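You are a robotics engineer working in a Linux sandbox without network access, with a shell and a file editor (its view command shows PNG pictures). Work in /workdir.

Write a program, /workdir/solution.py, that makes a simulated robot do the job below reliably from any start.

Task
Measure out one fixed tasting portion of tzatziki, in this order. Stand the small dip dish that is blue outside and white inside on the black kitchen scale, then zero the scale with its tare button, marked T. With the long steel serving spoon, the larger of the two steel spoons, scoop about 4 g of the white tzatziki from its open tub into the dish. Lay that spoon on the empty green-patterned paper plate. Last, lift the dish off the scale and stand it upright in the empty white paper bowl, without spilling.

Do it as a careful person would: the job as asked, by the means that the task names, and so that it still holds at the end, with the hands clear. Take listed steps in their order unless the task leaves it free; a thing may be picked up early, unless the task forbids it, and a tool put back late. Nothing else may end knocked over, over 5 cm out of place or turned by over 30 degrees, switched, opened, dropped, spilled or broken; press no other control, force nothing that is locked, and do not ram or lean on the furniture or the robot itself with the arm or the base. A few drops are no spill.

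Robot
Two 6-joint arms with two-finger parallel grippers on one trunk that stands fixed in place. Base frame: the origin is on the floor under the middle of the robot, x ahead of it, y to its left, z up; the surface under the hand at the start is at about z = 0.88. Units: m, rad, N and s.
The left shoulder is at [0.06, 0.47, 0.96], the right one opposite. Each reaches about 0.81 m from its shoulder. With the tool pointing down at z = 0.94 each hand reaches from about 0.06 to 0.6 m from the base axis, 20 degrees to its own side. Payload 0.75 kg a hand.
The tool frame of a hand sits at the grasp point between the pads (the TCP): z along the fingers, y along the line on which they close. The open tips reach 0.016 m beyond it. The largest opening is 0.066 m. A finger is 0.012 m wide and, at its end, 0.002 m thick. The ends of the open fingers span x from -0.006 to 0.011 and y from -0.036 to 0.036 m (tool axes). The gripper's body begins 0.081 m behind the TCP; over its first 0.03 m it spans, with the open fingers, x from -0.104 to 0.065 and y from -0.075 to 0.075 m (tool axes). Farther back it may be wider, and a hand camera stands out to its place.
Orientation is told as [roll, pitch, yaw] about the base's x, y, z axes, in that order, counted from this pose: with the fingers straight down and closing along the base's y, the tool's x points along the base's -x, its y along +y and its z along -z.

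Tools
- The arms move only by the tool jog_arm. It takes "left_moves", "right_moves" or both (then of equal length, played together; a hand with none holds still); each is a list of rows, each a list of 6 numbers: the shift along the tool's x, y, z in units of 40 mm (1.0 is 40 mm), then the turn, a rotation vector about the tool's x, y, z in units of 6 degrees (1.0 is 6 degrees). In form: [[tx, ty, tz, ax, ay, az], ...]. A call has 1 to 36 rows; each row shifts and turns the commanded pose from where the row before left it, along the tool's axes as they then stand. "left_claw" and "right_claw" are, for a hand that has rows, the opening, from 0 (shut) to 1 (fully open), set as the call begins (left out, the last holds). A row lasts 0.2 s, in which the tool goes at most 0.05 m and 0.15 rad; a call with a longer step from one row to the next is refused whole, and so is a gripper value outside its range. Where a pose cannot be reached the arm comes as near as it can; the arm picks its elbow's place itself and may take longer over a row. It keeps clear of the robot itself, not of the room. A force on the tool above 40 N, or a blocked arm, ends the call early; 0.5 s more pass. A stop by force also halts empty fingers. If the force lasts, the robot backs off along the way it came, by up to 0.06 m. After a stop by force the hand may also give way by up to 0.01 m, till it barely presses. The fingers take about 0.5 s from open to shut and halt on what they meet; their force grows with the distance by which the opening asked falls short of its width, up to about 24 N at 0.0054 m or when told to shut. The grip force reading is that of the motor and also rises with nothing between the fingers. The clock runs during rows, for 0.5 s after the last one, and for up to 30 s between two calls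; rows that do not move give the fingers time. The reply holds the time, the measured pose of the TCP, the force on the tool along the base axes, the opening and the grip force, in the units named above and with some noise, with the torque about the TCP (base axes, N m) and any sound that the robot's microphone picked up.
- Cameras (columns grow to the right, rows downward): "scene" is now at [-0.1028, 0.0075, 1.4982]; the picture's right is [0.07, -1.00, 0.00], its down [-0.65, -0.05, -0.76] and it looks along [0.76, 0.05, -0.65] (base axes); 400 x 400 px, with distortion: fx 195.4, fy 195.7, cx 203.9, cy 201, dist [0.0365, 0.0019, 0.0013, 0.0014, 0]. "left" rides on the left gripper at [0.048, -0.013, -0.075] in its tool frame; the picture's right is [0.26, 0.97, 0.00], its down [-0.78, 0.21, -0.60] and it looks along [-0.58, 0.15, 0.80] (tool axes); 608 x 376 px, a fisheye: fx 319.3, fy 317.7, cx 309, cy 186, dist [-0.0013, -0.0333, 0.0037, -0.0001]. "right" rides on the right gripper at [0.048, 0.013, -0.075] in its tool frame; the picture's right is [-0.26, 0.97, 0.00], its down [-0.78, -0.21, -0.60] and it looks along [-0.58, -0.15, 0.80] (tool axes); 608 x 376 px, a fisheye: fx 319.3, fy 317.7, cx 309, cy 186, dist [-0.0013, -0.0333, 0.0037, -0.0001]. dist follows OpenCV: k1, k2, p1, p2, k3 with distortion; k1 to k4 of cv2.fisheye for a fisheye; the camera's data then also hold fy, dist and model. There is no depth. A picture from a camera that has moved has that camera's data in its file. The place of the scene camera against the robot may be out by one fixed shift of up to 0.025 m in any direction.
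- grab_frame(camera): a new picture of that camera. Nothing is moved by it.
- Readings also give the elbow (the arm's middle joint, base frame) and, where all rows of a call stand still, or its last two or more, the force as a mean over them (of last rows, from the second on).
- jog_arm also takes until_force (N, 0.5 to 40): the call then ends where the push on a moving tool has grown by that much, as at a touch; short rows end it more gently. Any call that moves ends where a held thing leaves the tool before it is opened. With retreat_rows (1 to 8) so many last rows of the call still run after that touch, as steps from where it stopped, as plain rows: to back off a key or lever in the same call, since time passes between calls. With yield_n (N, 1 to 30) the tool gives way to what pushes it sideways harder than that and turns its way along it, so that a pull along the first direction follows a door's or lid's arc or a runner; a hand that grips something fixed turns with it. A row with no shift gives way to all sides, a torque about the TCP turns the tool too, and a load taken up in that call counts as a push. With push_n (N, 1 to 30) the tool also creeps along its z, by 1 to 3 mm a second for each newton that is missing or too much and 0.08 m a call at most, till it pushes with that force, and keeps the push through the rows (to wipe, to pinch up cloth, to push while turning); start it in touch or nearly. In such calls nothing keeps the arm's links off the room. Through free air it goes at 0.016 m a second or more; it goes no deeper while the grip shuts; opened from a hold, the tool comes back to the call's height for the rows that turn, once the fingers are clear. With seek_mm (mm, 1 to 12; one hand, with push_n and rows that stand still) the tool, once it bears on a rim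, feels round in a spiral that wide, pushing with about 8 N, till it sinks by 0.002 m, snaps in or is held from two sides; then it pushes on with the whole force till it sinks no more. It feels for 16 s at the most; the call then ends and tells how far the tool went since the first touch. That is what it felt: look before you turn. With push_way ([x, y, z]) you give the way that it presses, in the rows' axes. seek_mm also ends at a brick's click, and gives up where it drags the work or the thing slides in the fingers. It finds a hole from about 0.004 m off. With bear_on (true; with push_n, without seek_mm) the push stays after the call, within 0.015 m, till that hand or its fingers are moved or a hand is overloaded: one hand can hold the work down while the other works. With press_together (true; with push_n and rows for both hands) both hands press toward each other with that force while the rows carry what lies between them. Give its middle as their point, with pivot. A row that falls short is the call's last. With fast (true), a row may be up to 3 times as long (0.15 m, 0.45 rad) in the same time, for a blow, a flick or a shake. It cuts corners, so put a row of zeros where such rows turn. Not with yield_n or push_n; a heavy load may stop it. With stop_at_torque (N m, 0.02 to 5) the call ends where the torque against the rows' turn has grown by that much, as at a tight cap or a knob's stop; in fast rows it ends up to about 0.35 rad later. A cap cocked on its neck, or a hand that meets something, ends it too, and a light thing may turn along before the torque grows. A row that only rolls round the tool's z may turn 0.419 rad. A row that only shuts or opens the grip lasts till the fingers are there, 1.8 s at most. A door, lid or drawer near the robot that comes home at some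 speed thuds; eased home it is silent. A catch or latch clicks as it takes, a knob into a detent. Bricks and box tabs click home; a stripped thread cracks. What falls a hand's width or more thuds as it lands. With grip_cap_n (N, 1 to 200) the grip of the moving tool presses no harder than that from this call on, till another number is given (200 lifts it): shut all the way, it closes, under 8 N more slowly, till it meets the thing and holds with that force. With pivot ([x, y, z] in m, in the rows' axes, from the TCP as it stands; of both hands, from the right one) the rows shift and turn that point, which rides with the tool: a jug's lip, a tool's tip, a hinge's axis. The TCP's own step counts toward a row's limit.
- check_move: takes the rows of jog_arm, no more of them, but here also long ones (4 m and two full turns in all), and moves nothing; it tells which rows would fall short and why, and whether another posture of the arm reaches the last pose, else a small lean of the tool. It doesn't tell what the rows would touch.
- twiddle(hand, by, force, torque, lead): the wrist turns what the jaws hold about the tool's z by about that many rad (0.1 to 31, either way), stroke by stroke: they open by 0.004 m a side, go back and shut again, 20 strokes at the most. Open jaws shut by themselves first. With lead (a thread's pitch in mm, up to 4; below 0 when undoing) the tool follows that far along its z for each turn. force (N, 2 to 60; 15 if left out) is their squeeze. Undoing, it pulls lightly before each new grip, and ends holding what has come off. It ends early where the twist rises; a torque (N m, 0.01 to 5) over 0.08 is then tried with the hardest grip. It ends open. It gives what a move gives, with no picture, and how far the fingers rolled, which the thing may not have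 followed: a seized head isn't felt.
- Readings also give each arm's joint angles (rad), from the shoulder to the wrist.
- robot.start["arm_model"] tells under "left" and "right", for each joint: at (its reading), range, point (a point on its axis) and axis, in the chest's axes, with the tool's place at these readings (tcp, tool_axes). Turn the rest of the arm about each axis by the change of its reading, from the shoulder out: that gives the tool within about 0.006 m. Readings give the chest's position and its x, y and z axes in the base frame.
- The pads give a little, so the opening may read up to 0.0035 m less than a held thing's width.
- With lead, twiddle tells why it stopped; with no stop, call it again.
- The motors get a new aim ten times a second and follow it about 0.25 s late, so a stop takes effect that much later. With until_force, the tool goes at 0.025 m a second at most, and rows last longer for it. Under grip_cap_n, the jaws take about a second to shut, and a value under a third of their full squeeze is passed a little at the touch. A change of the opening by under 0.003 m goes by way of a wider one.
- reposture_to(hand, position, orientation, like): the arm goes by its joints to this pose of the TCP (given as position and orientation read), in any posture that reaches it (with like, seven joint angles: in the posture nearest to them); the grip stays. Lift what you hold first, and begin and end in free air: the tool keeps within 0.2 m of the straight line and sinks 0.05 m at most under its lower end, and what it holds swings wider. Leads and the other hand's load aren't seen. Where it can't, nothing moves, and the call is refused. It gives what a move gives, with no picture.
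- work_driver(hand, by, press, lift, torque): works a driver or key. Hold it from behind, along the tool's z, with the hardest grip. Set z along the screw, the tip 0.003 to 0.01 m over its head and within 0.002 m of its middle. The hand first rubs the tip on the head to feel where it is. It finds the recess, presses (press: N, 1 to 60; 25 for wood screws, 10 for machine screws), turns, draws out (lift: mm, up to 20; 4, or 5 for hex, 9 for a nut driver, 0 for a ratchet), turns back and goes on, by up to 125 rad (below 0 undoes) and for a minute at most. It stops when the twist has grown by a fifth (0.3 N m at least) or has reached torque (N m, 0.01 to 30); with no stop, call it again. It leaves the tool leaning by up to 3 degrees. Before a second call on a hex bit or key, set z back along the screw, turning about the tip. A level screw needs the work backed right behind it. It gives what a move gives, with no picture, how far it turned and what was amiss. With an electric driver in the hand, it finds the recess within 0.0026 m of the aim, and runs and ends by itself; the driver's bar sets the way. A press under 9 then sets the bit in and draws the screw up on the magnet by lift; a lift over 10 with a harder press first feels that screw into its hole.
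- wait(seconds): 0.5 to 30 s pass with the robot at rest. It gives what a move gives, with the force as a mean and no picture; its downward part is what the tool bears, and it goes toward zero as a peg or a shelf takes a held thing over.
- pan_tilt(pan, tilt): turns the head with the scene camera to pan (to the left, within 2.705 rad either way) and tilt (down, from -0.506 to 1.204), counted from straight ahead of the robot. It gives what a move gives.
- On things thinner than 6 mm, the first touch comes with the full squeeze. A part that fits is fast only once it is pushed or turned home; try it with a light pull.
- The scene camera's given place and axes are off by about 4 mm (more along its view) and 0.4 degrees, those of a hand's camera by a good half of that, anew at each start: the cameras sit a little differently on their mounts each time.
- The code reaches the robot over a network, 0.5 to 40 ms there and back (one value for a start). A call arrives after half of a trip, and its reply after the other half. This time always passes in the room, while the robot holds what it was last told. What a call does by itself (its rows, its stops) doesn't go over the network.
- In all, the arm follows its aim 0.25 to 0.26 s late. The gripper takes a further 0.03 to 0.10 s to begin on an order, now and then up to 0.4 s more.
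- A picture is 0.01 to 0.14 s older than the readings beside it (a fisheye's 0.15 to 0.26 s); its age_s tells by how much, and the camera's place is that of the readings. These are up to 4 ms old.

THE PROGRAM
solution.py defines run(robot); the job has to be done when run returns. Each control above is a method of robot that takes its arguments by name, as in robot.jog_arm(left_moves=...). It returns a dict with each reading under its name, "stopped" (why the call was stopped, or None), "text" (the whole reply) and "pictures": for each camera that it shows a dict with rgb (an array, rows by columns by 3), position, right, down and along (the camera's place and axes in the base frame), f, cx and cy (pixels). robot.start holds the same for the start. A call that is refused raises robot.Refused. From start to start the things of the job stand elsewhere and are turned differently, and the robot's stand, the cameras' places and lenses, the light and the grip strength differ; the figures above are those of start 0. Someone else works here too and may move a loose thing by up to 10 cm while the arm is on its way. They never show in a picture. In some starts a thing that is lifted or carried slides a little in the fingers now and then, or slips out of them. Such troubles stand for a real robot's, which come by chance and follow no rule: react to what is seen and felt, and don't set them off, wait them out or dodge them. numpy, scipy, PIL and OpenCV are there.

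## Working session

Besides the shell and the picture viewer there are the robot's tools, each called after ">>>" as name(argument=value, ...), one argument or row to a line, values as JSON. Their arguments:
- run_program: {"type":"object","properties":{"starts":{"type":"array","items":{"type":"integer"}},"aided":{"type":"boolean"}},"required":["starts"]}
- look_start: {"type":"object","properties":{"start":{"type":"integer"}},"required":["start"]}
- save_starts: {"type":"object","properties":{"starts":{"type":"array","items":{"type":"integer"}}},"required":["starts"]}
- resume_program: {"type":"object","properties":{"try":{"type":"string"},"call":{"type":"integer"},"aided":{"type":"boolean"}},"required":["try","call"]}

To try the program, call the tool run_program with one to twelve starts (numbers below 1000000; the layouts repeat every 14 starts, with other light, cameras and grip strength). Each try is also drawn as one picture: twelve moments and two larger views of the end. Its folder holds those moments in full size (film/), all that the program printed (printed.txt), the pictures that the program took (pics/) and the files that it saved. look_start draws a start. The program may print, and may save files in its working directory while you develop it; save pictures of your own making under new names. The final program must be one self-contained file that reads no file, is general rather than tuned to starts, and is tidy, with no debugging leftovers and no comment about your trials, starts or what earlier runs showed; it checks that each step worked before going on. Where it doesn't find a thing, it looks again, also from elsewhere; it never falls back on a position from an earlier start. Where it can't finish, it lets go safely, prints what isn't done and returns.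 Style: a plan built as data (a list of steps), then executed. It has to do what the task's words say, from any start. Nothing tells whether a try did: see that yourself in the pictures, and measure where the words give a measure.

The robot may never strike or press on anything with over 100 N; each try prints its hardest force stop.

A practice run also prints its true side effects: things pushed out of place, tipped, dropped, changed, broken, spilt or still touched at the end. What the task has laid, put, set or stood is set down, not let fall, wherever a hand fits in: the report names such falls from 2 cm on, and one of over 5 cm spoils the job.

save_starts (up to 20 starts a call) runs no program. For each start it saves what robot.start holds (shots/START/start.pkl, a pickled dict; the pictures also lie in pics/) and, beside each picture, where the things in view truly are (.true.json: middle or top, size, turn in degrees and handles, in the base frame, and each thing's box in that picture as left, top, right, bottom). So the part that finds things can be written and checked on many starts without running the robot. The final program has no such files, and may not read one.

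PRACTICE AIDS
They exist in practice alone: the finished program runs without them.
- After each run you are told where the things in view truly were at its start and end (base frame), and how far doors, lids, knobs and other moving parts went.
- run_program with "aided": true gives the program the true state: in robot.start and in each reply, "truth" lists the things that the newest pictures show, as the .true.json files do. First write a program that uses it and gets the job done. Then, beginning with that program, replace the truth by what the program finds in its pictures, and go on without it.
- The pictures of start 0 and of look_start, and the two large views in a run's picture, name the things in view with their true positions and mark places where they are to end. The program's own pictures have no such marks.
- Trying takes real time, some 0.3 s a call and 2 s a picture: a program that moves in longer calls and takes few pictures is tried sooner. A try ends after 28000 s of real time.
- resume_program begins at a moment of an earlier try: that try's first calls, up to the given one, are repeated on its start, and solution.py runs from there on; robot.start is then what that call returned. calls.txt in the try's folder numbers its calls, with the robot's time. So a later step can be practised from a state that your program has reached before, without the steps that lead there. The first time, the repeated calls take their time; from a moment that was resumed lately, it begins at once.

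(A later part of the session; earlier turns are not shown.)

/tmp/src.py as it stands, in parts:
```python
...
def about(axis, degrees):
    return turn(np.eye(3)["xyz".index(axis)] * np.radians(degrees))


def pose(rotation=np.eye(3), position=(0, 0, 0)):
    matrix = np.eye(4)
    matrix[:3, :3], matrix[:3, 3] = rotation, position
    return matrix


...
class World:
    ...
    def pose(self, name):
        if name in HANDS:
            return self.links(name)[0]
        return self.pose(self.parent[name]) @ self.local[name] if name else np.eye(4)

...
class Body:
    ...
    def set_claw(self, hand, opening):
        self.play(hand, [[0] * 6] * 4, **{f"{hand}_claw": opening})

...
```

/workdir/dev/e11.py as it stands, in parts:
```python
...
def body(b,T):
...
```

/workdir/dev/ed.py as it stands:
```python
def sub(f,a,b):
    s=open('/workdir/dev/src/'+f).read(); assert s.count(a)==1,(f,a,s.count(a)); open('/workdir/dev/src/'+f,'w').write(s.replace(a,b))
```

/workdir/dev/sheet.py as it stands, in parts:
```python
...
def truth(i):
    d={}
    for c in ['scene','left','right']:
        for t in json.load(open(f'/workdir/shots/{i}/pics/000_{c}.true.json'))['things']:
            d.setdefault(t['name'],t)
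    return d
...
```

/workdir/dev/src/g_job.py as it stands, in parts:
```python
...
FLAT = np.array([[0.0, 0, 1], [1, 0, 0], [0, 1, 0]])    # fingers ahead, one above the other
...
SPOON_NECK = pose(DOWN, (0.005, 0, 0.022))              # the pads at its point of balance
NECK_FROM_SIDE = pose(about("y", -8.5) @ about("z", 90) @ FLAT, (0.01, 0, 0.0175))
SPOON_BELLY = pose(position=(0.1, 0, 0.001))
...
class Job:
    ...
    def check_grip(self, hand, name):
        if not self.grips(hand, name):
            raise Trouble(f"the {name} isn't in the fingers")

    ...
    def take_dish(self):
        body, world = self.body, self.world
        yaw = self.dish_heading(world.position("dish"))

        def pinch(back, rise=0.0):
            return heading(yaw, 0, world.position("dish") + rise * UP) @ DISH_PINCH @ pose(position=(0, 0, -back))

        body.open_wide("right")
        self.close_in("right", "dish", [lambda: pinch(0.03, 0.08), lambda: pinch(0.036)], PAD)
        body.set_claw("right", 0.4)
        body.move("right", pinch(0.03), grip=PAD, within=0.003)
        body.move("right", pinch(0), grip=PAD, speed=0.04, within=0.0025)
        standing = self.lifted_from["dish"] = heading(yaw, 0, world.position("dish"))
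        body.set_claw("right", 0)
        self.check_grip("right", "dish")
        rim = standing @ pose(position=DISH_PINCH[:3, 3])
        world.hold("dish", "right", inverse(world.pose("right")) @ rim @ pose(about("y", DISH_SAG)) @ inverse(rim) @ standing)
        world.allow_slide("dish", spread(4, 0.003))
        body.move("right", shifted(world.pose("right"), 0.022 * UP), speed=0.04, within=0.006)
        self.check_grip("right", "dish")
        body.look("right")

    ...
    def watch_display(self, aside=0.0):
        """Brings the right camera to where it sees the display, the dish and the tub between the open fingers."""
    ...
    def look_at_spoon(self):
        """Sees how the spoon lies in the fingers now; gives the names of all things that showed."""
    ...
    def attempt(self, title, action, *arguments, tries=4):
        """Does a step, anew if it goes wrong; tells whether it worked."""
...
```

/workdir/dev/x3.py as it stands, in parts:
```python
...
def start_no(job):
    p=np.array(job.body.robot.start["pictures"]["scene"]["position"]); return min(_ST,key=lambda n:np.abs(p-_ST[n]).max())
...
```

```bash
cd /workdir/dev; cat src/a_base.py src/d_world.py
```

```text
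import itertools

import cv2
import numpy as np

HANDS = ("left", "right")
TABLE = 0.88
UP = np.array([0.0, 0.0, 1.0])


class Trouble(Exception):
    """A step did not work."""


# ---------------------------------------------------------------- poses (4 x 4 matrices)

def unit(v):
    return v / (np.linalg.norm(v, axis=-1, keepdims=True) + 1e-12)


def turn(vector):
    return cv2.Rodrigues(np.array(vector, float))[0]


def about(axis, degrees):
    return turn(np.eye(3)["xyz".index(axis)] * np.radians(degrees))


def pose(rotation=np.eye(3), position=(0, 0, 0)):
    matrix = np.eye(4)
    matrix[:3, :3], matrix[:3, 3] = rotation, position
    return matrix


def pose_of_axes(axes, position):
    u, _, v = np.linalg.svd(np.array(axes, float).T)
    return pose(u @ v, position)


def inverse(frame):
    return pose(frame[:3, :3].T, -frame[:3, :3].T @ frame[:3, 3])


def carry(frame, points):
    return np.asarray(points) @ frame[:3, :3].T + frame[:3, 3]


def shifted(frame, shift):
    return pose(frame[:3, :3], frame[:3, 3] + shift)


def nudged(frame, twist):
    """The frame turned about its own origin by twist[:3] and shifted by twist[3:]."""
    return pose(turn(twist[:3]) @ frame[:3, :3], frame[:3, 3] + twist[3:])


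def twist_between(start, end):
    rotation = cv2.Rodrigues(end[:3, :3] @ start[:3, :3].T)[0].ravel()
    return np.r_[rotation, end[:3, 3] - start[:3, 3]]


def gap(one, other):
    """How far apart two poses are, in metres; a turn counts with a lever of 0.15 m."""
    return np.linalg.norm(twist_between(one, other) * [0.15, 0.15, 0.15, 1, 1, 1])


def bearing(vector):
    return np.degrees(np.arctan2(vector[1], vector[0]))


def spread(degrees, metres):
    """Standard deviations of a twist."""
    return np.r_[np.radians(degrees) * np.ones(3), np.array(metres) * np.ones(3)]


class Chain:
    """Kinematics of one arm, from the model that the robot gives."""

    def __init__(self, model, chest):
        self.used = [i for i, axis in enumerate(model["axis"]) if any(axis)]
        self.home = np.array(model["at"])[self.used]
        self.limits = np.array(model["range"])[self.used].T
        self.points = np.array(model["point"])[self.used] + chest
        self.axes = unit(np.array(model["axis"])[self.used])
        self.tool = pose_of_axes(model["tool_axes"], np.array(model["tcp"]) + chest)

    def forward(self, joints):
        """The tool's pose, and a point on and the direction of each joint's axis."""
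        frame, points, axes = np.eye(4), [], []
        for point, axis, angle in zip(self.points, self.axes, joints - self.home):
            points.append(carry(frame, point))
            axes.append(frame[:3, :3] @ axis)
            rotation = turn(axis * angle)
            frame = frame @ pose(rotation, point - rotation @ point)
        return frame @ self.tool, np.array(points), np.array(axes)

    def solve(self, goal, joints):
        """Joint angles near the given ones that reach the goal, or None."""
        weights = np.array([0.2, 0.2, 0.2, 1, 1, 1])
        for _ in range(30):
            tool, points, axes = self.forward(joints)
            error = twist_between(tool, goal) * weights
            if np.linalg.norm(error) < 1e-4:
                return joints
            slope = (np.hstack([axes, np.cross(axes, tool[:3, 3] - points)]) * weights).T
            step = np.linalg.solve(slope.T @ slope + 1e-5 * np.eye(6), slope.T @ error)
            joints = np.clip(joints + step * min(1, 0.4 / np.abs(step).max()), *self.limits)
        return None


# ---------------------------------------------------------------- where everything is

class World:
    """A Kalman filter over the things' poses, the cameras' mounts and the errors of the joint readings."""

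    JOINT_BIAS = np.radians([1.6, 1.3, 1.5, 2.6, 2.6, 2.8])
    JOINT_PLAY = np.radians([0.3, 0.4, 0.45, 0.6, 0.6, 0.6])
    RESTING = spread([0.2, 0.2, 0], [0, 0, 0.0005])
    SLIDE = {"dish": spread(4, 0.004), "spoon": spread([0.6, 2.5, 2.5], [0.002, 0.0005, 0.001])}

    def __init__(self, start):
        self.chains = {hand: Chain(start["arm_model"][hand], start["chest position"]) for hand in HANDS}
        self.errors = {f"{hand} {kind}": np.zeros(6) for hand in HANDS for kind in ("bias", "play")}
        names = [*self.errors, *SHAPES, "scene camera", "left camera", "right camera"]
        self.block = {name: slice(6 * i, 6 * i + 6) for i, name in enumerate(names)}
        self.covariance = np.zeros((6 * len(names), 6 * len(names)))
        self.parent, self.local, self.joints, self.opening = {}, {}, {}, {}
        self.read(start)
        self.set_scene_camera(start["pictures"]["scene"])
        for hand in HANDS:
            self.forget(f"{hand} bias", self.JOINT_BIAS)
            self.forget(f"{hand} play", self.JOINT_PLAY)
            mount = inverse(self.pose(hand)) @ self.given_pose(start["pictures"][hand])
            self.place(f"{hand} camera", mount, spread(0.3, 0.002), hand)
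            self.place(f"{hand} fingers", np.eye(4), spread(0.05, 0.0002), hand)

    @staticmethod
    def given_pose(data):
        return pose_of_axes([data["right"], data["down"], data["along"]], data["position"])

    def set_scene_camera(self, data):
        self.place("scene camera", self.given_pose(data), spread(0.4, 0.011))

    def forget(self, name, deviations):
        block = self.block[name]
        self.covariance[block], self.covariance[:, block] = 0, 0
        self.loosen(name, deviations)

    def loosen(self, name, deviations):
        self.covariance[self.block[name], self.block[name]] += np.diag(deviations ** 2)

    def place(self, name, frame, deviations, parent=None):
        self.parent[name], self.local[name] = parent, frame
        self.forget(name, deviations)

    def stand(self, name, frame, height, within):
        """Notes that a thing rests upright near this pose, at the given height."""
        yaw = 0 if name in ROUND else 1.5 * within / 0.003
        self.place(name, pose(about("z", bearing(frame[:3, 0])), [*frame[:2, 3], height]),
                   self.RESTING + spread([0, 0, yaw], [within, within, 0]))

    def hold(self, name, hand, frame):
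        """Notes that a thing has this pose in a hand's tool."""
        self.place(name, frame, np.zeros(6), hand)

    def allow_slide(self, name, deviations):
        """Allows that a held thing has turned about the pinch and slid in it."""
        lever = np.eye(6)
        lever[3:, :3] = np.cross(np.eye(3), self.local[name][:3, 3]).T
        self.covariance[self.block[name], self.block[name]] += lever @ np.diag(deviations ** 2) @ lever.T

    def read(self, reply):
        """Takes in new readings; the play of an arm's joints is the less known the farther it has moved."""
        for hand in HANDS:
            joints = np.array(reply[f"{hand}_joint angles"])[self.chains[hand].used]
            travel = np.linalg.norm(joints - self.joints.get(hand, joints))
            if travel > 0.003:
                keep, name = np.exp(-travel / 1.2), f"{hand} play"
                self.errors[name] *= keep
                self.covariance[self.block[name]] *= keep
                self.covariance[:, self.block[name]] *= keep
                self.loosen(name, self.JOINT_PLAY * np.sqrt(1 - keep ** 2))
            self.joints[hand], self.opening[hand] = joints, reply[f"{hand}_width"]

    def joint_error(self, hand):
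        return self.errors[f"{hand} bias"] + self.errors[f"{hand} play"]

    def links(self, hand):
        return self.chains[hand].forward(self.joints[hand] + self.joint_error(hand))

    def pose(self, name):
        if name in HANDS:
            return self.links(name)[0]
        return self.pose(self.parent[name]) @ self.local[name] if name else np.eye(4)

    def position(self, name, point=(0, 0, 0)):
        return carry(self.pose(name), point)

    def motion(self, name, point):
        """The twist of a frame at a point, per unit of each error in the filter."""
        slope = np.zeros((6, len(self.covariance)))
        if name in HANDS:
            _, points, axes = self.links(name)
            for kind in ("bias", "play"):
                slope[:, self.block[f"{name} {kind}"]] = np.hstack([axes, np.cross(axes, point - points)]).T
        elif name:
            slope = self.motion(self.parent[name], point)
            axes = self.pose(self.parent[name])[:3, :3].T
            slope[:, self.block[name]] = np.block([[axes, np.cross(axes, point - self.position(name))],
                                                   [0 * axes, axes]]).T
        return slope

    def relative(self, name, base):
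        """A frame's pose in another one, and its twist there per unit of each error."""
        origin, back = self.position(name), inverse(self.pose(base))
        slope = np.kron(np.eye(2), back[:3, :3]) @ (self.motion(name, origin) - self.motion(base, origin))
        return back @ self.pose(name), slope

    def equations(self, sightings, camera):
        slopes, misfits = [], []
        for sighting in sightings:
            frame, slope = self.relative(sighting.name, camera)
            slopes.append(sighting.weights @ slope)
            misfits.append(sighting.misfit + sighting.weights @ twist_between(sighting.frame, frame))
        slopes = np.vstack(slopes)
        return slopes, np.concatenate(misfits), slopes @ self.covariance @ slopes.T + np.eye(len(slopes))

    def agreeing(self, sightings, camera):
        """Those of the sightings that fit best with each other and with what is known."""
        if not sightings:
            return []
        _, misfit, scatter = self.equations(sightings, camera)

        def merit(chosen):
            rows = np.repeat(chosen, 6)
            surprise = misfit[rows] @ np.linalg.solve(scatter[rows][:, rows], misfit[rows])
            return sum(30 * s.support for s in itertools.compress(sightings, chosen)) - surprise

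        return list(itertools.compress(sightings, max(itertools.product((False, True), repeat=len(sightings)), key=merit)))

    def fuse(self, sightings, camera):
        if not sightings:
            return
        total = np.zeros(len(self.covariance))
        for _ in range(3):
            slope, misfit, scatter = self.equations(sightings, camera)
            gain = np.linalg.solve(scatter, slope @ self.covariance).T
            step = gain @ (slope @ total - misfit) - total
            total += step
            for name in self.errors:
                self.errors[name] += step[self.block[name]]
            for name in self.local:
                self.local[name] = nudged(self.local[name], step[self.block[name]])
        self.covariance -= gain @ slope @ self.covariance
        self.covariance = (self.covariance + self.covariance.T) / 2

    def picture(self, data, view):
        """The picture, with the parts marked that the robot itself covers."""
        picture, back = Picture(data), inverse(self.pose(f"{view} camera"))
        for hand in HANDS:
            if hand == view:
                picture.cover_fingers(hand, self.opening[hand])
                continue
            tool, points, _ = self.links(hand)
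            links = [(points[1], points[2], 0.04), (points[2], points[4], 0.035), (points[4], points[5], 0.04),
                     (*carry(tool, [(0, -0.05, -0.095), (0, 0.05, -0.095)]), 0.033)]
            for y in (-self.opening[hand] / 2, self.opening[hand] / 2):
                links.append((*carry(tool, [(0, y + np.copysign(0.01, y), -0.06), (0, y, 0.005)]), 0.013))
            for start, end, radius in links:
                picture.cover_link(carry(back, start), carry(back, end), radius)
        return picture

    def sight(self, picture, name, camera):
        frame, slope = self.relative(name, camera)
        if picture.in_view(name, frame) > 0.3:
            sighting = picture.find(name, frame, slope @ self.covariance @ slope.T)
            if sighting.support > 0.55:
                return sighting
        return None

    def notice_slide(self, picture, name, camera):
        """Allows for a slide of a held thing if its outline is then met clearly better."""
        steady, covariance = self.sight(picture, name, camera), self.covariance.copy()
        self.allow_slide(name, self.SLIDE[name])
        slid = self.sight(picture, name, camera)
        if not slid or slid.support < max(0.68, steady.support + 0.08 if steady else 0):
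            self.covariance = covariance

    def observe(self, picture, view, names):
        """Takes in a picture; gives the sightings of those things that are where they were expected."""
        camera, found = f"{view} camera", {}
        names = [name for name in names if name in self.local and not (self.parent[name] and view == "scene")]
        for name in names:
            if self.parent[name] == view:
                self.notice_slide(picture, name, camera)
        for _ in range(2):
            sightings = [self.sight(picture, name, camera) for name in names if name not in found]
            agreeing = self.agreeing([s for s in sightings if s], camera)
            self.fuse(agreeing, camera)
            found.update({s.name: s for s in agreeing})
            if not agreeing:
                break
        return found

    def observe_fingers(self, picture, hand):
        """Corrects a hand camera's mount by the open fingers' tips; tells whether they showed clearly."""
        name, camera = f"{hand} fingers", f"{hand} camera"
        frame, slope = self.relative(name, camera)
        sighting = Picture(picture.data).find(name, frame, slope @ self.covariance @ slope.T)
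        clear = self.agreeing([sighting], camera) if sighting.support > 0.85 else []
        self.fuse(clear, camera)
        return bool(clear)

    def search(self, picture, view, name, middle, reach, height=TABLE):
        """Looks for a resting thing anywhere within reach (x, y) of middle and notes it; tells whether it shows."""
        camera = f"{view} camera"
        eye, back = self.position(camera), inverse(self.pose(camera))
        middle = np.array([*middle[:2], height])
        step = 3 * np.linalg.norm(middle - eye) / picture.data["f"]
        step = max(step, np.sqrt(reach[0] * reach[1]) / 55)
        shifts = np.array(list(itertools.product(*(np.arange(-r, r, step) for r in reach), [0])))
        if name in ROUND:
            yaws = np.radians(bearing((middle + shifts - eye).T) - bearing(middle - eye))
        else:
            turns = np.arange(-np.pi, np.pi, max(step, 0.009) / 0.09)
            yaws, shifts = np.repeat(turns, len(shifts)), np.tile(shifts, (len(turns), 1))
        twists = np.c_[yaws[:, None] * back[:3, 2], shifts @ back[:3, :3].T]
        slack = 1.2 * step * picture.data["f"] / np.linalg.norm(middle - eye)
        scores = picture.scores(name, back @ pose(position=middle), twists, slack, dark_ground=True)
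        before = dict(self.local), dict(self.parent), self.covariance.copy()
        candidates, tries = [], 0
        for _ in range(150):
            best = np.argmax(scores)
            if scores[best] < 0.4 or tries == 8:
                break
            frame = pose(turn(yaws[best] * UP), middle + shifts[best])
            scores[(np.abs(shifts - shifts[best]).max(1) < 1.5 * step) & (np.cos(yaws - yaws[best]) > 0.95)] = 0
            if picture.in_view(name, back @ frame) > 0.6 and picture.resembles(name, back @ frame):
                tries += 1
                self.stand(name, frame, height, step)
                sighting = self.sight(picture, name, camera)
                if sighting and picture.resembles(name, sighting.frame):
                    candidates.append(sighting)
        self.local, self.parent, self.covariance = before
        best = max(candidates, key=lambda s: s.support, default=None)
        if best is None or best.support < LEAST_SUPPORT[name]:
            return False
        self.stand(name, self.pose(camera) @ best.frame, height, 0.03)
        self.fuse([best], camera)
        return True
```

```bash
cd /workdir/dev; cat zdev.py mk.py x3_body.py; cat s.sh d.sh p.sh; cat sn.py | head -20
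```

```text
# ======== dev wrapper
import time as _time, pickle, base64
_T0=_time.time()
import base64, traceback, sys
np.set_printoptions(precision=1,suppress=True,linewidth=200)
_NAMES={'plate':'paper plate','bowl':'paper bowl','tub':'tzatziki tub','dish':'dip dish','scale':'kitchen scale','spoon':'serving spoon'}
LOG=[]; SEEN={}
def _true(n,t):
    c=np.array(t['centre']); yaw=t['yaw']+(90 if n=='scale' else 0)
    if n=='spoon':
        R=about('z',yaw)@about('y',t.get('tilt',0)); return pose(R,c-R@[0,0,.0105])
    return pose(about('z',yaw),[c[0],c[1],c[2]-.015 if n=='dish' else TABLE])
class Spy:
    def __init__(s,robot,calls=0): s.robot=robot; s.start=robot.start; s.Refused=robot.Refused; s.calls=calls; s.truth={}; s.time=robot.start.get('time',0); s.last=robot.start
    def __getattr__(s,name):
        def f(**k):
            r=getattr(s.robot,name)(**k); s.calls+=1
            if 'time' in r: s.time=r['time']
            if 'left_width' in r: s.last=r
            if name=='grab_frame':
                s.truth={t['name']:t for t in r.get('truth') or []}
                for n in('paper plate','paper bowl','tzatziki tub','kitchen scale','dip dish','serving spoon'):
                    if n in s.truth:
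                        c=np.array(s.truth[n]['centre']); o=SEEN.get(n); SEEN[n]=c
                        if o is not None and np.abs(o-c).max()>.004 and max(o[2],c[2])<{'dip dish':.9,'serving spoon':.895}.get(n,1): print('  !!MOVED',n,o*1000,(c-o)*1000,s.truth[n].get('yaw'))
            if r.get('stopped'): print('  STOPPED',s.calls,r['stopped'])
            return r
        return f
def _state(w): return pickle.dumps({k:v for k,v in w.__dict__.items() if k!='chains'})
_look=Body.look
def look(self,view,names=THINGS):
    before=_state(self.world); pic,seen=_look(self,view,names); w=self.world; spy=self.robot; out=[]
    for n in names:
        if n not in w.local: continue
        v=pic.in_view(n,w.relative(n,view+' camera')[0])
        if n not in seen and v<.3: continue
        s=f'{n}:{seen[n].support:.2f}' if n in seen else f'[{n} {v:.1f}]'
        t=spy.truth.get(_NAMES[n]); ts=spy.truth.get('kitchen scale') or getattr(self,'_ts',None); self._ts=ts
        if t and ts and n in('dish','spoon') :
            off=(w.position('scale')-_true('scale',ts)[:3,3]); T=_true(n,t)
            if n=='spoon':
                e=twist_between(T@SPOON_TIP,w.pose(n)@SPOON_TIP); s+=f'(tip{(e[3:]-off)*1000} yaw{np.degrees(e[2]):.1f} pitch{-np.degrees(np.arcsin(w.pose(n)[2,0])):.1f}/{t.get("tilt",0)})'
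            else: s+=f'({(w.position(n)-T[:3,3]-off)*1000} tilt{np.degrees(np.arccos(min(1,w.pose(n)[2,2]))):.0f}/{t.get("tilt",0)})'
        out.append(s)
    print(f'  L{len(LOG)} c{spy.calls} t{spy.time:.0f} {view}',' '.join(out))
    LOG.append(dict(view=view,data=dict(pic.data),before=before,after=_state(w),truth=spy.truth,seen=list(seen),call=spy.calls,time=spy.time))
    return pic,seen
Body.look=look
_move=Body.move
def move(self,hand,*goals,grip=np.eye(4),**k):
    c=self.robot.calls; _move(self,hand,*goals,grip=grip,**k); m=twist_between(goals[-1],self.world.pose(hand)@grip); r=self.robot.last
    if VERBOSE: print(f'    m c{self.robot.calls} {hand} n{self.robot.calls-c} to{goals[-1][:3,3]*1000} miss{m[3:]*1000}{np.degrees(m[:3])} w{self.world.opening[hand]*1000:.1f} F{r[hand+"_wrist_force"]}')
Body.move=move
_play=Body.play
def play(self,hand,rows,**k):
    aim=self.aim[hand]
    try:
        _play(self,hand,rows,**k)
        if LAGS: print('      lag',self.robot.calls,hand,twist_between(aim,self.world.chains[hand].forward(self.world.joints[hand])[0])*[57,57,57,1e3,1e3,1e3],np.degrees(self.lag[hand]),'F',self.robot.last[hand+'_wrist_force'],[t for t in self.robot.last['text'].split('\n') if ':' not in t[:22]][:3])
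    except Trouble:
        w=self.world; print('  FELL aim',aim[:3,3]*1000,'miss',twist_between(aim,w.chains[hand].forward(w.joints[hand])[0])*[57,57,57,1e3,1e3,1e3],'q',np.degrees(w.joints[hand]),'aimed',(lambda q:q is not None and np.degrees(q))(w.chains[hand].solve(aim,w.joints[hand])),self.robot.last['text'][:400].replace('\n',' | ')); raise
Body.play=play
_ns=World.notice_slide
def ns(self,picture,name,camera):
    c=self.covariance.trace(); _ns(self,picture,name,camera)
    if self.covariance.trace()>c: print('  SLIDE',name,camera)
World.notice_slide=ns
_search=World.search
def search(self,picture,view,name,*a):
    old=self.position(name) if name in self.local else np.zeros(3); r=_search(self,picture,view,name,*a)
    print('  SEARCH',view,name,r and (self.position(name)*1000,(self.position(name)-old)*1000 if old.any() else ''))
    if LOG: LOG[-1]['after']=_state(self); LOG[-1]['seen']+=[name] if r else []
    return r
World.search=search
_rd=read_display
def read_display(p,f):
    p.note=None; r=_rd(p,f); LOG[-1]['display']=p.note; print('  display',r,p.note and '(%d %.2f, %d %.2f)'%p.note[1:]); return r
def checkpoint(job,tag):
    b=job.body; st=dict(tag=tag,calls=b.robot.calls,world=_state(job.world),chains={h:c.__dict__ for h,c in job.world.chains.items()},
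        body={k:v for k,v in b.__dict__.items() if k not in('robot','world')},job={k:v for k,v in job.__dict__.items() if k not in('body','world')})
    pickle.dump(st,open(f'state_{b.robot.calls}.pkl','wb')); print('## checkpoint',tag,'call',b.robot.calls,'t',b.robot.time,'real %.0f'%(_time.time()-_T0))
def restore(robot,st):
    job=Job.__new__(Job); b=Body.__new__(Body); w=World.__new__(World)
    w.__dict__.update(pickle.loads(st['world'])); w.chains={}
    for h,d in st['chains'].items(): w.chains[h]=Chain.__new__(Chain); w.chains[h].__dict__.update(d)
    b.__dict__.update(st['body']); b.world=w; b.robot=Spy(robot,st['calls']); job.__dict__.update(st['job']); job.body=b; job.world=w
    return job
def _wrap(name):
    f=getattr(Job,name)
    def g(job,*a,**k):
        checkpoint(job,name); return f(job,*a,**k)
    setattr(Job,name,g); return f,g
_sub=dict(_wrap(n) for n in ['survey','move_dish','tare','measure_out','take_spoon','draw_spoon_to','scoop','drain','pour','empty_spoon','lay_spoon','set_spoon_down','set_dish_down'] if hasattr(Job,n))
PLAN=[(p[0],_sub.get(p[1],p[1]),*p[2:]) for p in PLAN]
def dry_measure(job,wanted):
    checkpoint(job,'measure'); job.take_spoon(); job.locate('tub'); job.watch_display()
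    yaw=job.go_over("tub",(28,LEVEL),.034,.08); job.move_tip(job.tip_over("tub",yaw,28,.034,.056),speed=.03,within=.004); job.look_at_spoon()
    job.move_tip(job.tip_over("tub",yaw,23,.03,.08),speed=.03)
    yaw=job.go_over("dish",(LEVEL,38),.012,.072); st=job.steepest('dish',yaw,48); print('  DISH yaw',yaw,'steepest',st)
    for p in (26,st):
        lo,hi=(job.tip_over("dish",yaw,p-b,.012,.068) for b in (7,0)); job.move_tip(lo,speed=.05); job.move_tip(hi,hi,hi,lo,speed=.11); job.glance()
    job.move_tip(job.tip_over("dish",yaw,LEVEL,.02,.08)); job.spoon_laden=True; job.weigh()
DRY=False; LAGS=False
_run=run; VERBOSE=True; RESUME=None; FIRST=0; LAST=99; EXPERIMENT=None
def run(robot):
    global PLAN,Job
    full=PLAN; real=Job
    try:
        if DRY: PLAN=[(p[0],dry_measure,4) if 'scoop' in p[0] else p for p in PLAN]
        PLAN=PLAN[FIRST:LAST]
        if RESUME:
            job=restore(robot,pickle.loads(base64.b64decode(RESUME)))
            if EXPERIMENT: return EXPERIMENT(job)
            init=Job.__init__; Job.__init__=lambda s,r: s.__dict__.update(job.__dict__)
            _run(job.body.robot)
        elif EXPERIMENT: EXPERIMENT(Job(Spy(robot)))
        else: _run(Spy(robot))
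    except Exception: traceback.print_exc(file=sys.stdout)
    finally:
        PLAN=full; pickle.dump(LOG,open('log.pkl','wb')); print('END real %.0f'%(_time.time()-_T0)); print('.'*2500)
_fh=Job.find_handle
def find_handle(job,expected):
    r=_fh(job,expected); w=job.world; b=job.body; t=b.robot.truth.get('serving spoon'); ts=getattr(b,'_ts',None); s=''
    if t and ts:
        S=pose(FLAT)@inverse(w.pose('left'))@shifted(_true('spoon',t),w.position('scale')-_true('scale',ts)[:3,3]); s='true %.0f yaw %.0f'%(carry(S,HANDLE_END)[1]*1000-3,bearing(S[:3,0]))
    print('  handle %.1f w%.1f'%(r*1000,w.opening['left']*1000),s); return r
Job.find_handle=find_handle
_wrap('put_spoon_back')
_wrap('regrip_spoon')
import sys,glob,base64,py_compile
# usage: mk.py [final] [resume=RUN:CALL] [first=N] [last=N] [exp=file] [quiet]
a=dict((x.split('=')+[1])[:2] for x in sys.argv[1:])
s=''.join(open(f).read() for f in sorted(glob.glob('/workdir/dev/src/[a-y]_*.py')))
if 'final' in a: s=''.join(l for l in s.splitlines(True) if 'picture.note' not in l)
else:
    s+=open('/workdir/dev/zdev.py').read()
    if 'resume' in a:
        r,c=a['resume'].split(':'); s+='RESUME=%r\n'%base64.b64encode(open(f'/workdir/runs/{r}/state_{c}.pkl','rb').read())
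    for k in('first','last'):
        if k in a: s+=f'{k.upper()}={a[k]}\n'
    if 'dry' in a: s+='DRY=True\n'
    if 'quiet' in a: s+='VERBOSE=False\n'
    if 'exp' in a: s+=open('/workdir/dev/'+a['exp']).read()+'\nEXPERIMENT=experiment\n'
open('/workdir/solution.py','w').write(s); py_compile.compile('/workdir/solution.py',doraise=True)
VAR={1:(.01,0,0),6:(.01,-.008,0),9:(-.045,0,0),10:(-.045,-.008,0),12:(-.02,-.004,0),3:(.01,-.004,.02)}
def experiment(job):
    global VERBOSE
    VERBOSE=False
    w,b=job.world,job.body; n=start_no(job); x,deep,claw=VAR[n]
    job.attempt('survey',Job.survey); job.attempt('take',Job.take_spoon); job.watch_display()
    job.hover("tub", job.spoon_heading("tub", (LEVEL, 35), -20), LEVEL, 0.025, 0.11)
    N=pose(about("y", -8.5 if x>-.025 else -9.7) @ about("z", 90) @ FLAT, (x, 0, np.interp(x,[-.06,-.03,0,.03],[.0065,.0116,.0161,.0203])))
    def neck(back, rise=0.0): return shifted(w.pose("spoon") @ N @ pose(position=(0, 0, -back)), rise * UP)
    def say(tag):
        b.robot.grab_frame(camera='right'); r=b.robot.last; t=b.robot.truth.get('serving spoon',{})
        print('X',n,tag,'R %.1f %.0fN L %.1f'%(r['right_width']*1000,r['right_finger_force'],r['left_width']*1000),t.get('centre'),t.get('yaw'),t.get('tilt'))
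    b.move("right", neck(.08,.04),neck(.06), grip=PAD, within=0.005); job.look_at_spoon(); b.set_claw('right',.4)
    b.move("right", neck(deep), grip=PAD, speed=0.04, within=0.002); say('at')
    for c in (.06,.04,.03,.02,.01,0) if n!=1 else (0,):
        if c>=claw: b.set_claw('right',c); say(c)
    b.set_claw('left',.25); say('left open'); b.set_claw('left',0); say('left shut'); b.set_claw('right',.4); say('right open')
    b.move("right", neck(.06), grip=PAD, speed=0.04); say('back')
#!/bin/bash
# s.sh RUNPREFIX : short digest of a batch
for d in $(ls -d /workdir/runs/$1_start* | sort -t t -k3 -n); do echo "=== $(basename $d) $(grep -E '^END' $d/printed.txt)"; grep -E "Trying|Not done|!!MOVED|SLIDE|STOPPED|Error|DISH|${2:-zzzz}" $d/printed.txt | sed -E 's/ +/ /g; s/\[ /[/g' | cut -c1-170 | head -${3:-14}; done
#!/bin/bash
# d.sh RUNPREFIX : dosing digest
for d in $(ls -d /workdir/runs/$1_start* | sort -t t -k3 -n); do echo "$(basename $d): $(awk '/checkpoint (scoop|drain|pour|empty_spoon|lay_spoon|put_spoon_back|regrip_spoon)/{printf "%s@%s ",substr($3,1,5),$5} /^  display/{printf "%s ",$2} /^  handle/{if(h==""||($2-h)>1.9||(h-$2)>1.9){printf "(h%s) ",$2; h=$2}} /^Trying|^Not done|Error/{printf "<%s> ",substr($0,1,130)} /^END/{printf "%ss",$3}' $d/printed.txt)"; done
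#!/bin/bash
# p.sh RUN [from-pattern]
grep -v '^\.\.\.' /workdir/runs/$1/printed.txt | sed -E 's/ +/ /g; s/\[ /[/g; s/ \]/]/g' | awk -v p="${2:-.}" '$0~p{f=1} f' | sed -E "s/ F\[.*//; s/dish:[0-9.]+\([^)]*\)/dish/" | cut -c1-230
_ST={0: [np.float64(-0.1028), np.float64(0.0075), np.float64(1.4982)], 1: [np.float64(-0.1194), np.float64(0.0147), np.float64(1.4759)], 2: [np.float64(-0.1114), np.float64(-0.0005), np.float64(1.4842)], 3: [np.float64(-0.1234), np.float64(0.012), np.float64(1.4714)], 4: [np.float64(-0.1279), np.float64(0.0151), np.float64(1.4676)], 5: [np.float64(-0.1098), np.float64(0.0055), np.float64(1.4867)], 6: [np.float64(-0.1147), np.float64(0.003), np.float64(1.48)], 7: [np.float64(-0.1065), np.float64(0.0025), np.float64(1.4916)], 8: [np.float64(-0.127), np.float64(0.0054), np.float64(1.4672)], 9: [np.float64(-0.1122), np.float64(0.0094), np.float64(1.484)], 10: [np.float64(-0.0994), np.float64(0.01), np.float64(1.5054)], 11: [np.float64(-0.1088), np.float64(-0.0034), np.float64(1.488)], 12: [np.float64(-0.1192), np.float64(0.0161), np.float64(1.4764)], 13: [np.float64(-0.1223), np.float64(0.0033), np.float64(1.4716)], 14: [np.float64(-0.1138), np.float64(0.0042), np.float64(1.4813)], 15: [np.float64(-0.1172), np.float64(0.0155), np.float64(1.4786)], 16: [np.float64(-0.1127), np.float64(0.0031), np.float64(1.4827)], 17: [np.float64(-0.118), np.float64(0.0105), np.float64(1.4769)], 18: [np.float64(-0.1096), np.float64(0.0175), np.float64(1.489)], 19: [np.float64(-0.1108), np.float64(0.0073), np.float64(1.4855)]}
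def start_no(job):
    p=np.array(job.body.robot.start["pictures"]["scene"]["position"]); return min(_ST,key=lambda n:np.abs(p-_ST[n]).max())
```

```bash
cd /workdir/dev; sed -n 302,313p src/g_job.py; for n in 1 6 9 10 12 3; do grep -E "^X" /workdir/runs/057_start$n/printed.txt | cut -c1-120; done; grep -n -E "Trying|FELL|fell" /workdir/runs/056_start11/printed.txt | cut -c1-400 | head; ls /workdir/runs | tail -30 | tr '\n' ' '
```

```text
        self.check_grip("left", "spoon")
        body.move("left", neck(0.008), shifted(place @ SPOON_NECK, 0.008 * UP), grip=PAD, speed=0.04, within=0.004)
        body.move("left", place @ SPOON_NECK, grip=PAD, speed=0.02, within=0.004)
        body.set_claw("left", 0.45)
        world.stand("spoon", place, TABLE, 0.006)
        body.move("left", neck(0.13), grip=PAD, speed=0.08)

    def handle_pinch(self, spoon, dip, back=0.0, rise=0.0):
        yaw = bearing(spoon[:3, 0])
        return pose(about("z", yaw) @ about("y", dip) @ FLAT,
                    carry(spoon, HANDLE_END) + about("z", yaw) @ [-back, -BEST_HOLD, rise])

X 1 at R 25.8 0N L 1.9 [0.404, 0.051, 1.016] -20.0 14
X 1 0 R 0.0 28N L 1.9 [0.404, 0.051, 1.017] -20.0 14
X 1 left open R 0.0 29N L 16.7 [0.404, 0.052, 1.017] -20.0 14
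X 1 left shut R 0.0 29N L 1.9 [0.404, 0.052, 1.017] -20.0 14
X 1 right open R 25.8 0N L 1.9 [0.404, 0.052, 1.016] -20.0 14
X 1 back R 25.8 0N L 1.9 [0.404, 0.052, 1.016] -20.0 14
X 6 at R 26.1 0N L 2.0 [0.46, 0.036, 1.012] -20.0 16
X 6 0.06 R 4.3 0N L 2.0 [0.46, 0.036, 1.013] -20.0 15
X 6 0.04 R 4.3 0N L 2.0 [0.46, 0.036, 1.013] -20.0 15
X 6 0.03 R 1.6 1N L 2.0 [0.461, 0.036, 1.016] -20.0 14
X 6 0.02 R 1.6 1N L 2.0 [0.461, 0.036, 1.016] -20.0 14
X 6 0.01 R 0.0 18N L 2.0 [0.461, 0.036, 1.017] -20.0 14
X 6 0 R 0.0 18N L 2.0 [0.461, 0.036, 1.017] -20.0 14
X 6 left open R 0.0 18N L 16.0 [0.461, 0.036, 1.019] -20.0 15
X 6 left shut R 0.0 18N L 2.0 [0.461, 0.036, 1.018] -20.0 13
X 6 right open R 26.1 0N L 2.0 [0.46, 0.037, 1.012] -20.0 16
X 6 back R 26.1 0N L 2.0 [0.46, 0.037, 1.012] -20.0 16
X 9 at R 26.0 0N L 1.9 [0.491, 0.111, 1.019] -15.0 14
X 9 0.06 R 4.0 0N L 1.9 [0.491, 0.111, 1.019] -15.0 14
X 9 0.04 R 4.0 0N L 1.9 [0.491, 0.11, 1.019] -15.0 14
X 9 0.03 R 1.9 0N L 1.9 [0.491, 0.11, 1.019] -15.0 14
X 9 0.02 R 1.9 0N L 1.9 [0.491, 0.11, 1.019] -15.0 14
X 9 0.01 R 0.0 29N L 1.9 [0.491, 0.11, 1.02] -15.0 13
X 9 0 R 0.0 28N L 1.9 [0.491, 0.11, 1.02] -15.0 13
X 9 left open R 0.0 29N L 16.7 [0.491, 0.11, 1.02] -15.0 13
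X 9 left shut R 0.0 29N L 1.9 [0.491, 0.11, 1.019] -15.0 13
X 9 right open R 26.0 0N L 1.9 [0.491, 0.11, 1.018] -15.0 14
X 9 back R 26.0 0N L 1.9 [0.49, 0.109, 1.018] -16.0 14
X 10 at R 26.1 0N L 1.7 [0.534, 0.033, 1.012] -20.0 15
X 10 0.06 R 4.1 0N L 1.7 [0.534, 0.033, 1.012] -20.0 15
X 10 0.04 R 4.1 0N L 1.7 [0.534, 0.033, 1.012] -21.0 15
X 10 0.03 R 2.0 0N L 2.0 [0.534, 0.033, 1.011] -21.0 15
X 10 0.02 R 2.0 0N L 1.7 [0.534, 0.032, 1.011] -21.0 15
X 10 0.01 R 0.0 28N L 1.7 [0.534, 0.032, 1.01] -21.0 15
X 10 0 R 0.0 28N L 2.0 [0.534, 0.032, 1.011] -21.0 15
X 10 left open R 0.0 27N L 16.8 [0.533, 0.032, 1.01] -21.0 15
X 10 left shut R 0.0 27N L 2.0 [0.533, 0.032, 1.011] -21.0 15
X 10 right open R 26.1 0N L 1.7 [0.533, 0.032, 1.009] -21.0 15
X 10 back R 26.1 0N L 1.7 [0.533, 0.032, 1.009] -21.0 15
X 12 at R 26.0 0N L 1.8 [0.425, 0.155, 1.013] -9.0 15
X 12 0.06 R 4.0 0N L 1.8 [0.425, 0.155, 1.013] -9.0 15
X 12 0.04 R 4.0 0N L 1.8 [0.425, 0.155, 1.013] -9.0 15
X 12 0.03 R 2.6 0N L 1.8 [0.425, 0.155, 1.013] -9.0 15
X 12 0.02 R 2.6 0N L 1.8 [0.425, 0.155, 1.013] -10.0 15
X 12 0.01 R 0.0 27N L 1.9 [0.424, 0.155, 1.011] -10.0 16
X 12 0 R 0.0 27N L 1.9 [0.424, 0.155, 1.011] -10.0 16
X 12 left open R 0.0 27N L 16.9 [0.424, 0.154, 1.01] -10.0 15
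X 12 left shut R 0.0 27N L 1.9 [0.424, 0.154, 1.01] -10.0 16
X 12 right open R 26.0 0N L 1.8 [0.425, 0.154, 1.012] -10.0 15
X 12 back R 26.0 0N L 1.8 [0.425, 0.154, 1.012] -10.0 15
X 3 at R 26.0 0N L 1.5 [0.407, 0.101, 1.016] -19.0 14
X 3 0.06 R 4.0 0N L 1.5 [0.407, 0.101, 1.016] -19.0 14
X 3 0.04 R 4.0 0N L 1.5 [0.407, 0.101, 1.016] -19.0 14
X 3 0.03 R 2.0 0N L 1.8 [0.406, 0.101, 1.016] -19.0 14
X 3 0.02 R 2.0 0N L 1.5 [0.406, 0.1, 1.016] -19.0 14
X 3 left open R 2.2 1N L 16.7 [0.406, 0.1, 1.015] -19.0 17
X 3 left shut R 2.0 0N L 1.8 [0.406, 0.099, 1.016] -19.0 14
X 3 right open R 26.0 0N L 1.8 [0.406, 0.1, 1.016] -19.0 14
X 3 back R 26.0 0N L 1.8 [0.406, 0.1, 1.016] -19.0 14
25:Trying to take: the left arm fell short.
054_start13 054_start14 054_start16 054_start2 054_start3 054_start5 054_start6 054_start7 055_start1 055_start12 055_start13 055_start14 055_start17 055_start18 055_start2 055_start5 055_start8 055_start9 056_start1 056_start10 056_start11 056_start12 056_start6 056_start9 057_start1 057_start10 057_start12 057_start3 057_start6 057_start9 
```

```bash
cd /workdir/dev; cat > /tmp/e.py <<'EOF'
from ed import sub
sub('g_job.py','''NECK_FROM_SIDE = pose(about("y", -8.5) @ about("z", 90) @ FLAT, (0.01, 0, 0.0175))''','''NECK_FROM_SIDE = pose(about("y", -8.5) @ about("z", 90) @ FLAT, (-0.02, 0.004, 0.013))''')
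sub('g_job.py','''        try:
            body.set_claw("right", 0)
            self.check_grip("right", "spoon")
            spoon, slant''','''        try:
            body.set_claw("right", 0.06)
            body.set_claw("right", 0)
            self.look_at_spoon()
            spoon, slant''')
EOF
python3 /tmp/e.py
cat > x3_body.py <<'EOF'
def experiment(job):
    global VERBOSE,BEST_HOLD
    VERBOSE=False
    w,b=job.world,job.body; n=start_no(job)
    job.attempt('survey',Job.survey); job.attempt('take',Job.take_spoon); job.watch_display()
    def say(tag):
        b.robot.grab_frame(camera='right'); r=b.robot.last; t=b.robot.truth.get('serving spoon',{})
        print('X',n,tag,'R %.1f L %.1f h %.1f'%(r['right_width']*1000,r['left_width']*1000,job.handle_aside*1000),t.get('centre'),t.get('yaw'),t.get('tilt'),'t %.0f'%b.robot.time)
    say('start')
    for h in (.007,-.002,-.008,-.002):
        BEST_HOLD=h; job.attempt('regrip',Job.regrip_spoon,tries=1); say(h)
EOF
cat sn.py x3_body.py > x3.py; python3 mk.py exp=x3.py; ./p.sh 056_start11 | sed -n 8,40p | cut -c1-200; grep -E "right (spoon|.*spoon)" /workdir/runs/057_start*/printed.txt | sed -E 's/ +/ /g' | grep -oE "057_start[0-9]+|\[?spoon[^ ]*" | tr '\n' ' '
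```

```text
 SEARCH scene tub (array([549.6, -68.5, 880.]), '')
 SEARCH scene dish (array([274.9, -205.2, 880.]), '')
 SEARCH scene scale (array([470.1, -241. , 880.]), '')
 SEARCH scene spoon (array([304.2, 40.1, 880.]), '')
 L1 c5 t6 left plate:0.97
 L2 c6 t6 right bowl:1.00 dish scale:0.90
## checkpoint take_spoon call 6 t 6.0 real 17
 L3 c7 t6 scene plate:1.00 bowl:1.00 tub:0.94 dish scale:0.86 spoon:0.77(tip[-2.9 -0.4 0.8] yaw0.3 pitch-0.0/0)
 L4 c8 t6 scene plate:1.00 bowl:1.00 tub:0.93 dish scale:0.82 spoon:0.77(tip[-3.1 -0.3 0.9] yaw0.4 pitch-0.1/0)
 m c10 left n2 to[259. 29.9 1050.] miss[-1.3 -1. -2.4][0. 0.3 -0.1] w66.0
 L5 c11 t15 left plate:1.00 tub:0.81 dish scale:0.72 spoon:0.85(tip[-0.1 -0.4 0.5] yaw0.3 pitch-0.0/0)
 m c12 left n1 to[172.1 35.6 1021.9] miss[0.3 1.1 0.7][0. -0.6 0.3] w66.0
 L6 c13 t20 left bowl:0.77 tub:0.87 dish scale:0.65 spoon:0.92(tip[-0.9 0.3 1.2] yaw0.4 pitch-0.0/0)
 m c14 left n1 to[149.2 36.9 947.2] miss[0.4 1.2 4.3][-0. 0.1 -0.2] w66.0
 L7 c15 t22 left bowl:0.63 tub:0.86 dish scale:0.72 spoon:0.83(tip[-1.3 0.6 1.3] yaw0.4 pitch-0.1/0)
 m c17 left n1 to[151.7 37.9 898.9] miss[0.4 -0.3 0.9][-0.5 -0.1 0.1] w46.1
 L8 c18 t25 left bowl:0.59 tub:0.87 dish [scale 1.0] spoon:0.85(tip[-1.2 0.6 1.] yaw0.4 pitch0.0/0)
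Trying to take: the left arm fell short.
 m c26 left n1 to[137.5 34.4 902.4] miss[1.6 2.6 -10.1][1. -0.3 0.2] w46.1
 m c27 left n1 to[139.1 37. 1060.] miss[-0.9 1.9 -2.9][0.2 0. -0.] w46.1
 m c28 left n1 to[270. 420. 1120.] miss[-0.4 2.6 2.9][-0.7 -0.5 -0.7] w46.1
## checkpoint take_spoon call 28 t 40.0 real 50
 L9 c29 t40 scene plate:1.00 bowl:1.00 tub:0.93 dish scale:0.82 spoon:0.78(tip[-1.3 0.6 1.] yaw0.4 pitch0.0/0)
 L10 c30 t40 scene plate:1.00 bowl:1.00 tub:0.91 dish scale:0.80 spoon:0.79(tip[-1.3 0.5 1.] yaw0.4 pitch0.0/0)
 m c32 left n1 to[262.8 36.7 1050.2] miss[-4. -2.6 -2.1][0.1 -0.3 0.3] w66.0
 L11 c33 t45 left plate:1.00 tub:0.84 dish scale:0.72 spoon:0.89(tip[-1.8 0.5 0.9] yaw0.5 pitch0.0/0)
 m c34 left n1 to[173.8 37.5 1022.2] miss[-1.2 -3.1 -0.8][-0. -0.2 0.2] w66.0
 L12 c35 t51 left bowl:0.75 tub:0.88 dish scale:0.68 spoon:0.90(tip[-2.1 0.3 1.1] yaw0.5 pitch0.0/0)
 m c36 left n1 to[149.3 37.8 947.2] miss[-0.1 0.3 1.6][-0.3 0. -0.1] w66.0
 L13 c37 t52 left bowl:0.61 tub:0.89 dish scale:0.69 spoon:0.82(tip[-2.1 0.5 1.1] yaw0.5 pitch0.0/0)
 m c39 left n1 to[152. 38. 899.2] miss[1.2 -0.3 0.3][0.3 -0.1 -0.3] w46.1
 L14 c40 t56 left bowl:0.59 tub:0.85 dish [scale 1.0] spoon:0.82(tip[-2.1 0.5 1.] yaw0.5 pitch0.0/0)
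 m c45 left n5 to[194.1 38.5 882.2] miss[-7.5 -0.6 1.3][-0.1 0.1 0.1] w46.1
057_start1 spoon:0.77(tip[-6.5 057_start1 spoon:0.86(tip[-6.6 057_start10 spoon:0.62(tip[-8.3 057_start10 spoon:0.88(tip[-6. 057_start12 spoon:0.62(tip[-1.3 057_start12 spoon:0.81(tip[-4.9 057_start3 spoon:0.74(tip[ 057_start3 spoon:0.85(tip[ 057_start6 spoon:0.76(tip[0.6 057_start6 spoon:0.75(tip[-1.2 057_start9 spoon:0.73(tip[-0.1 057_start9 spoon:0.75(tip[-0. Traceback (most recent call last):
  File "/tmp/e.py", line 1, in <module>
    from ed import sub
ModuleNotFoundError: No module named 'ed'
```

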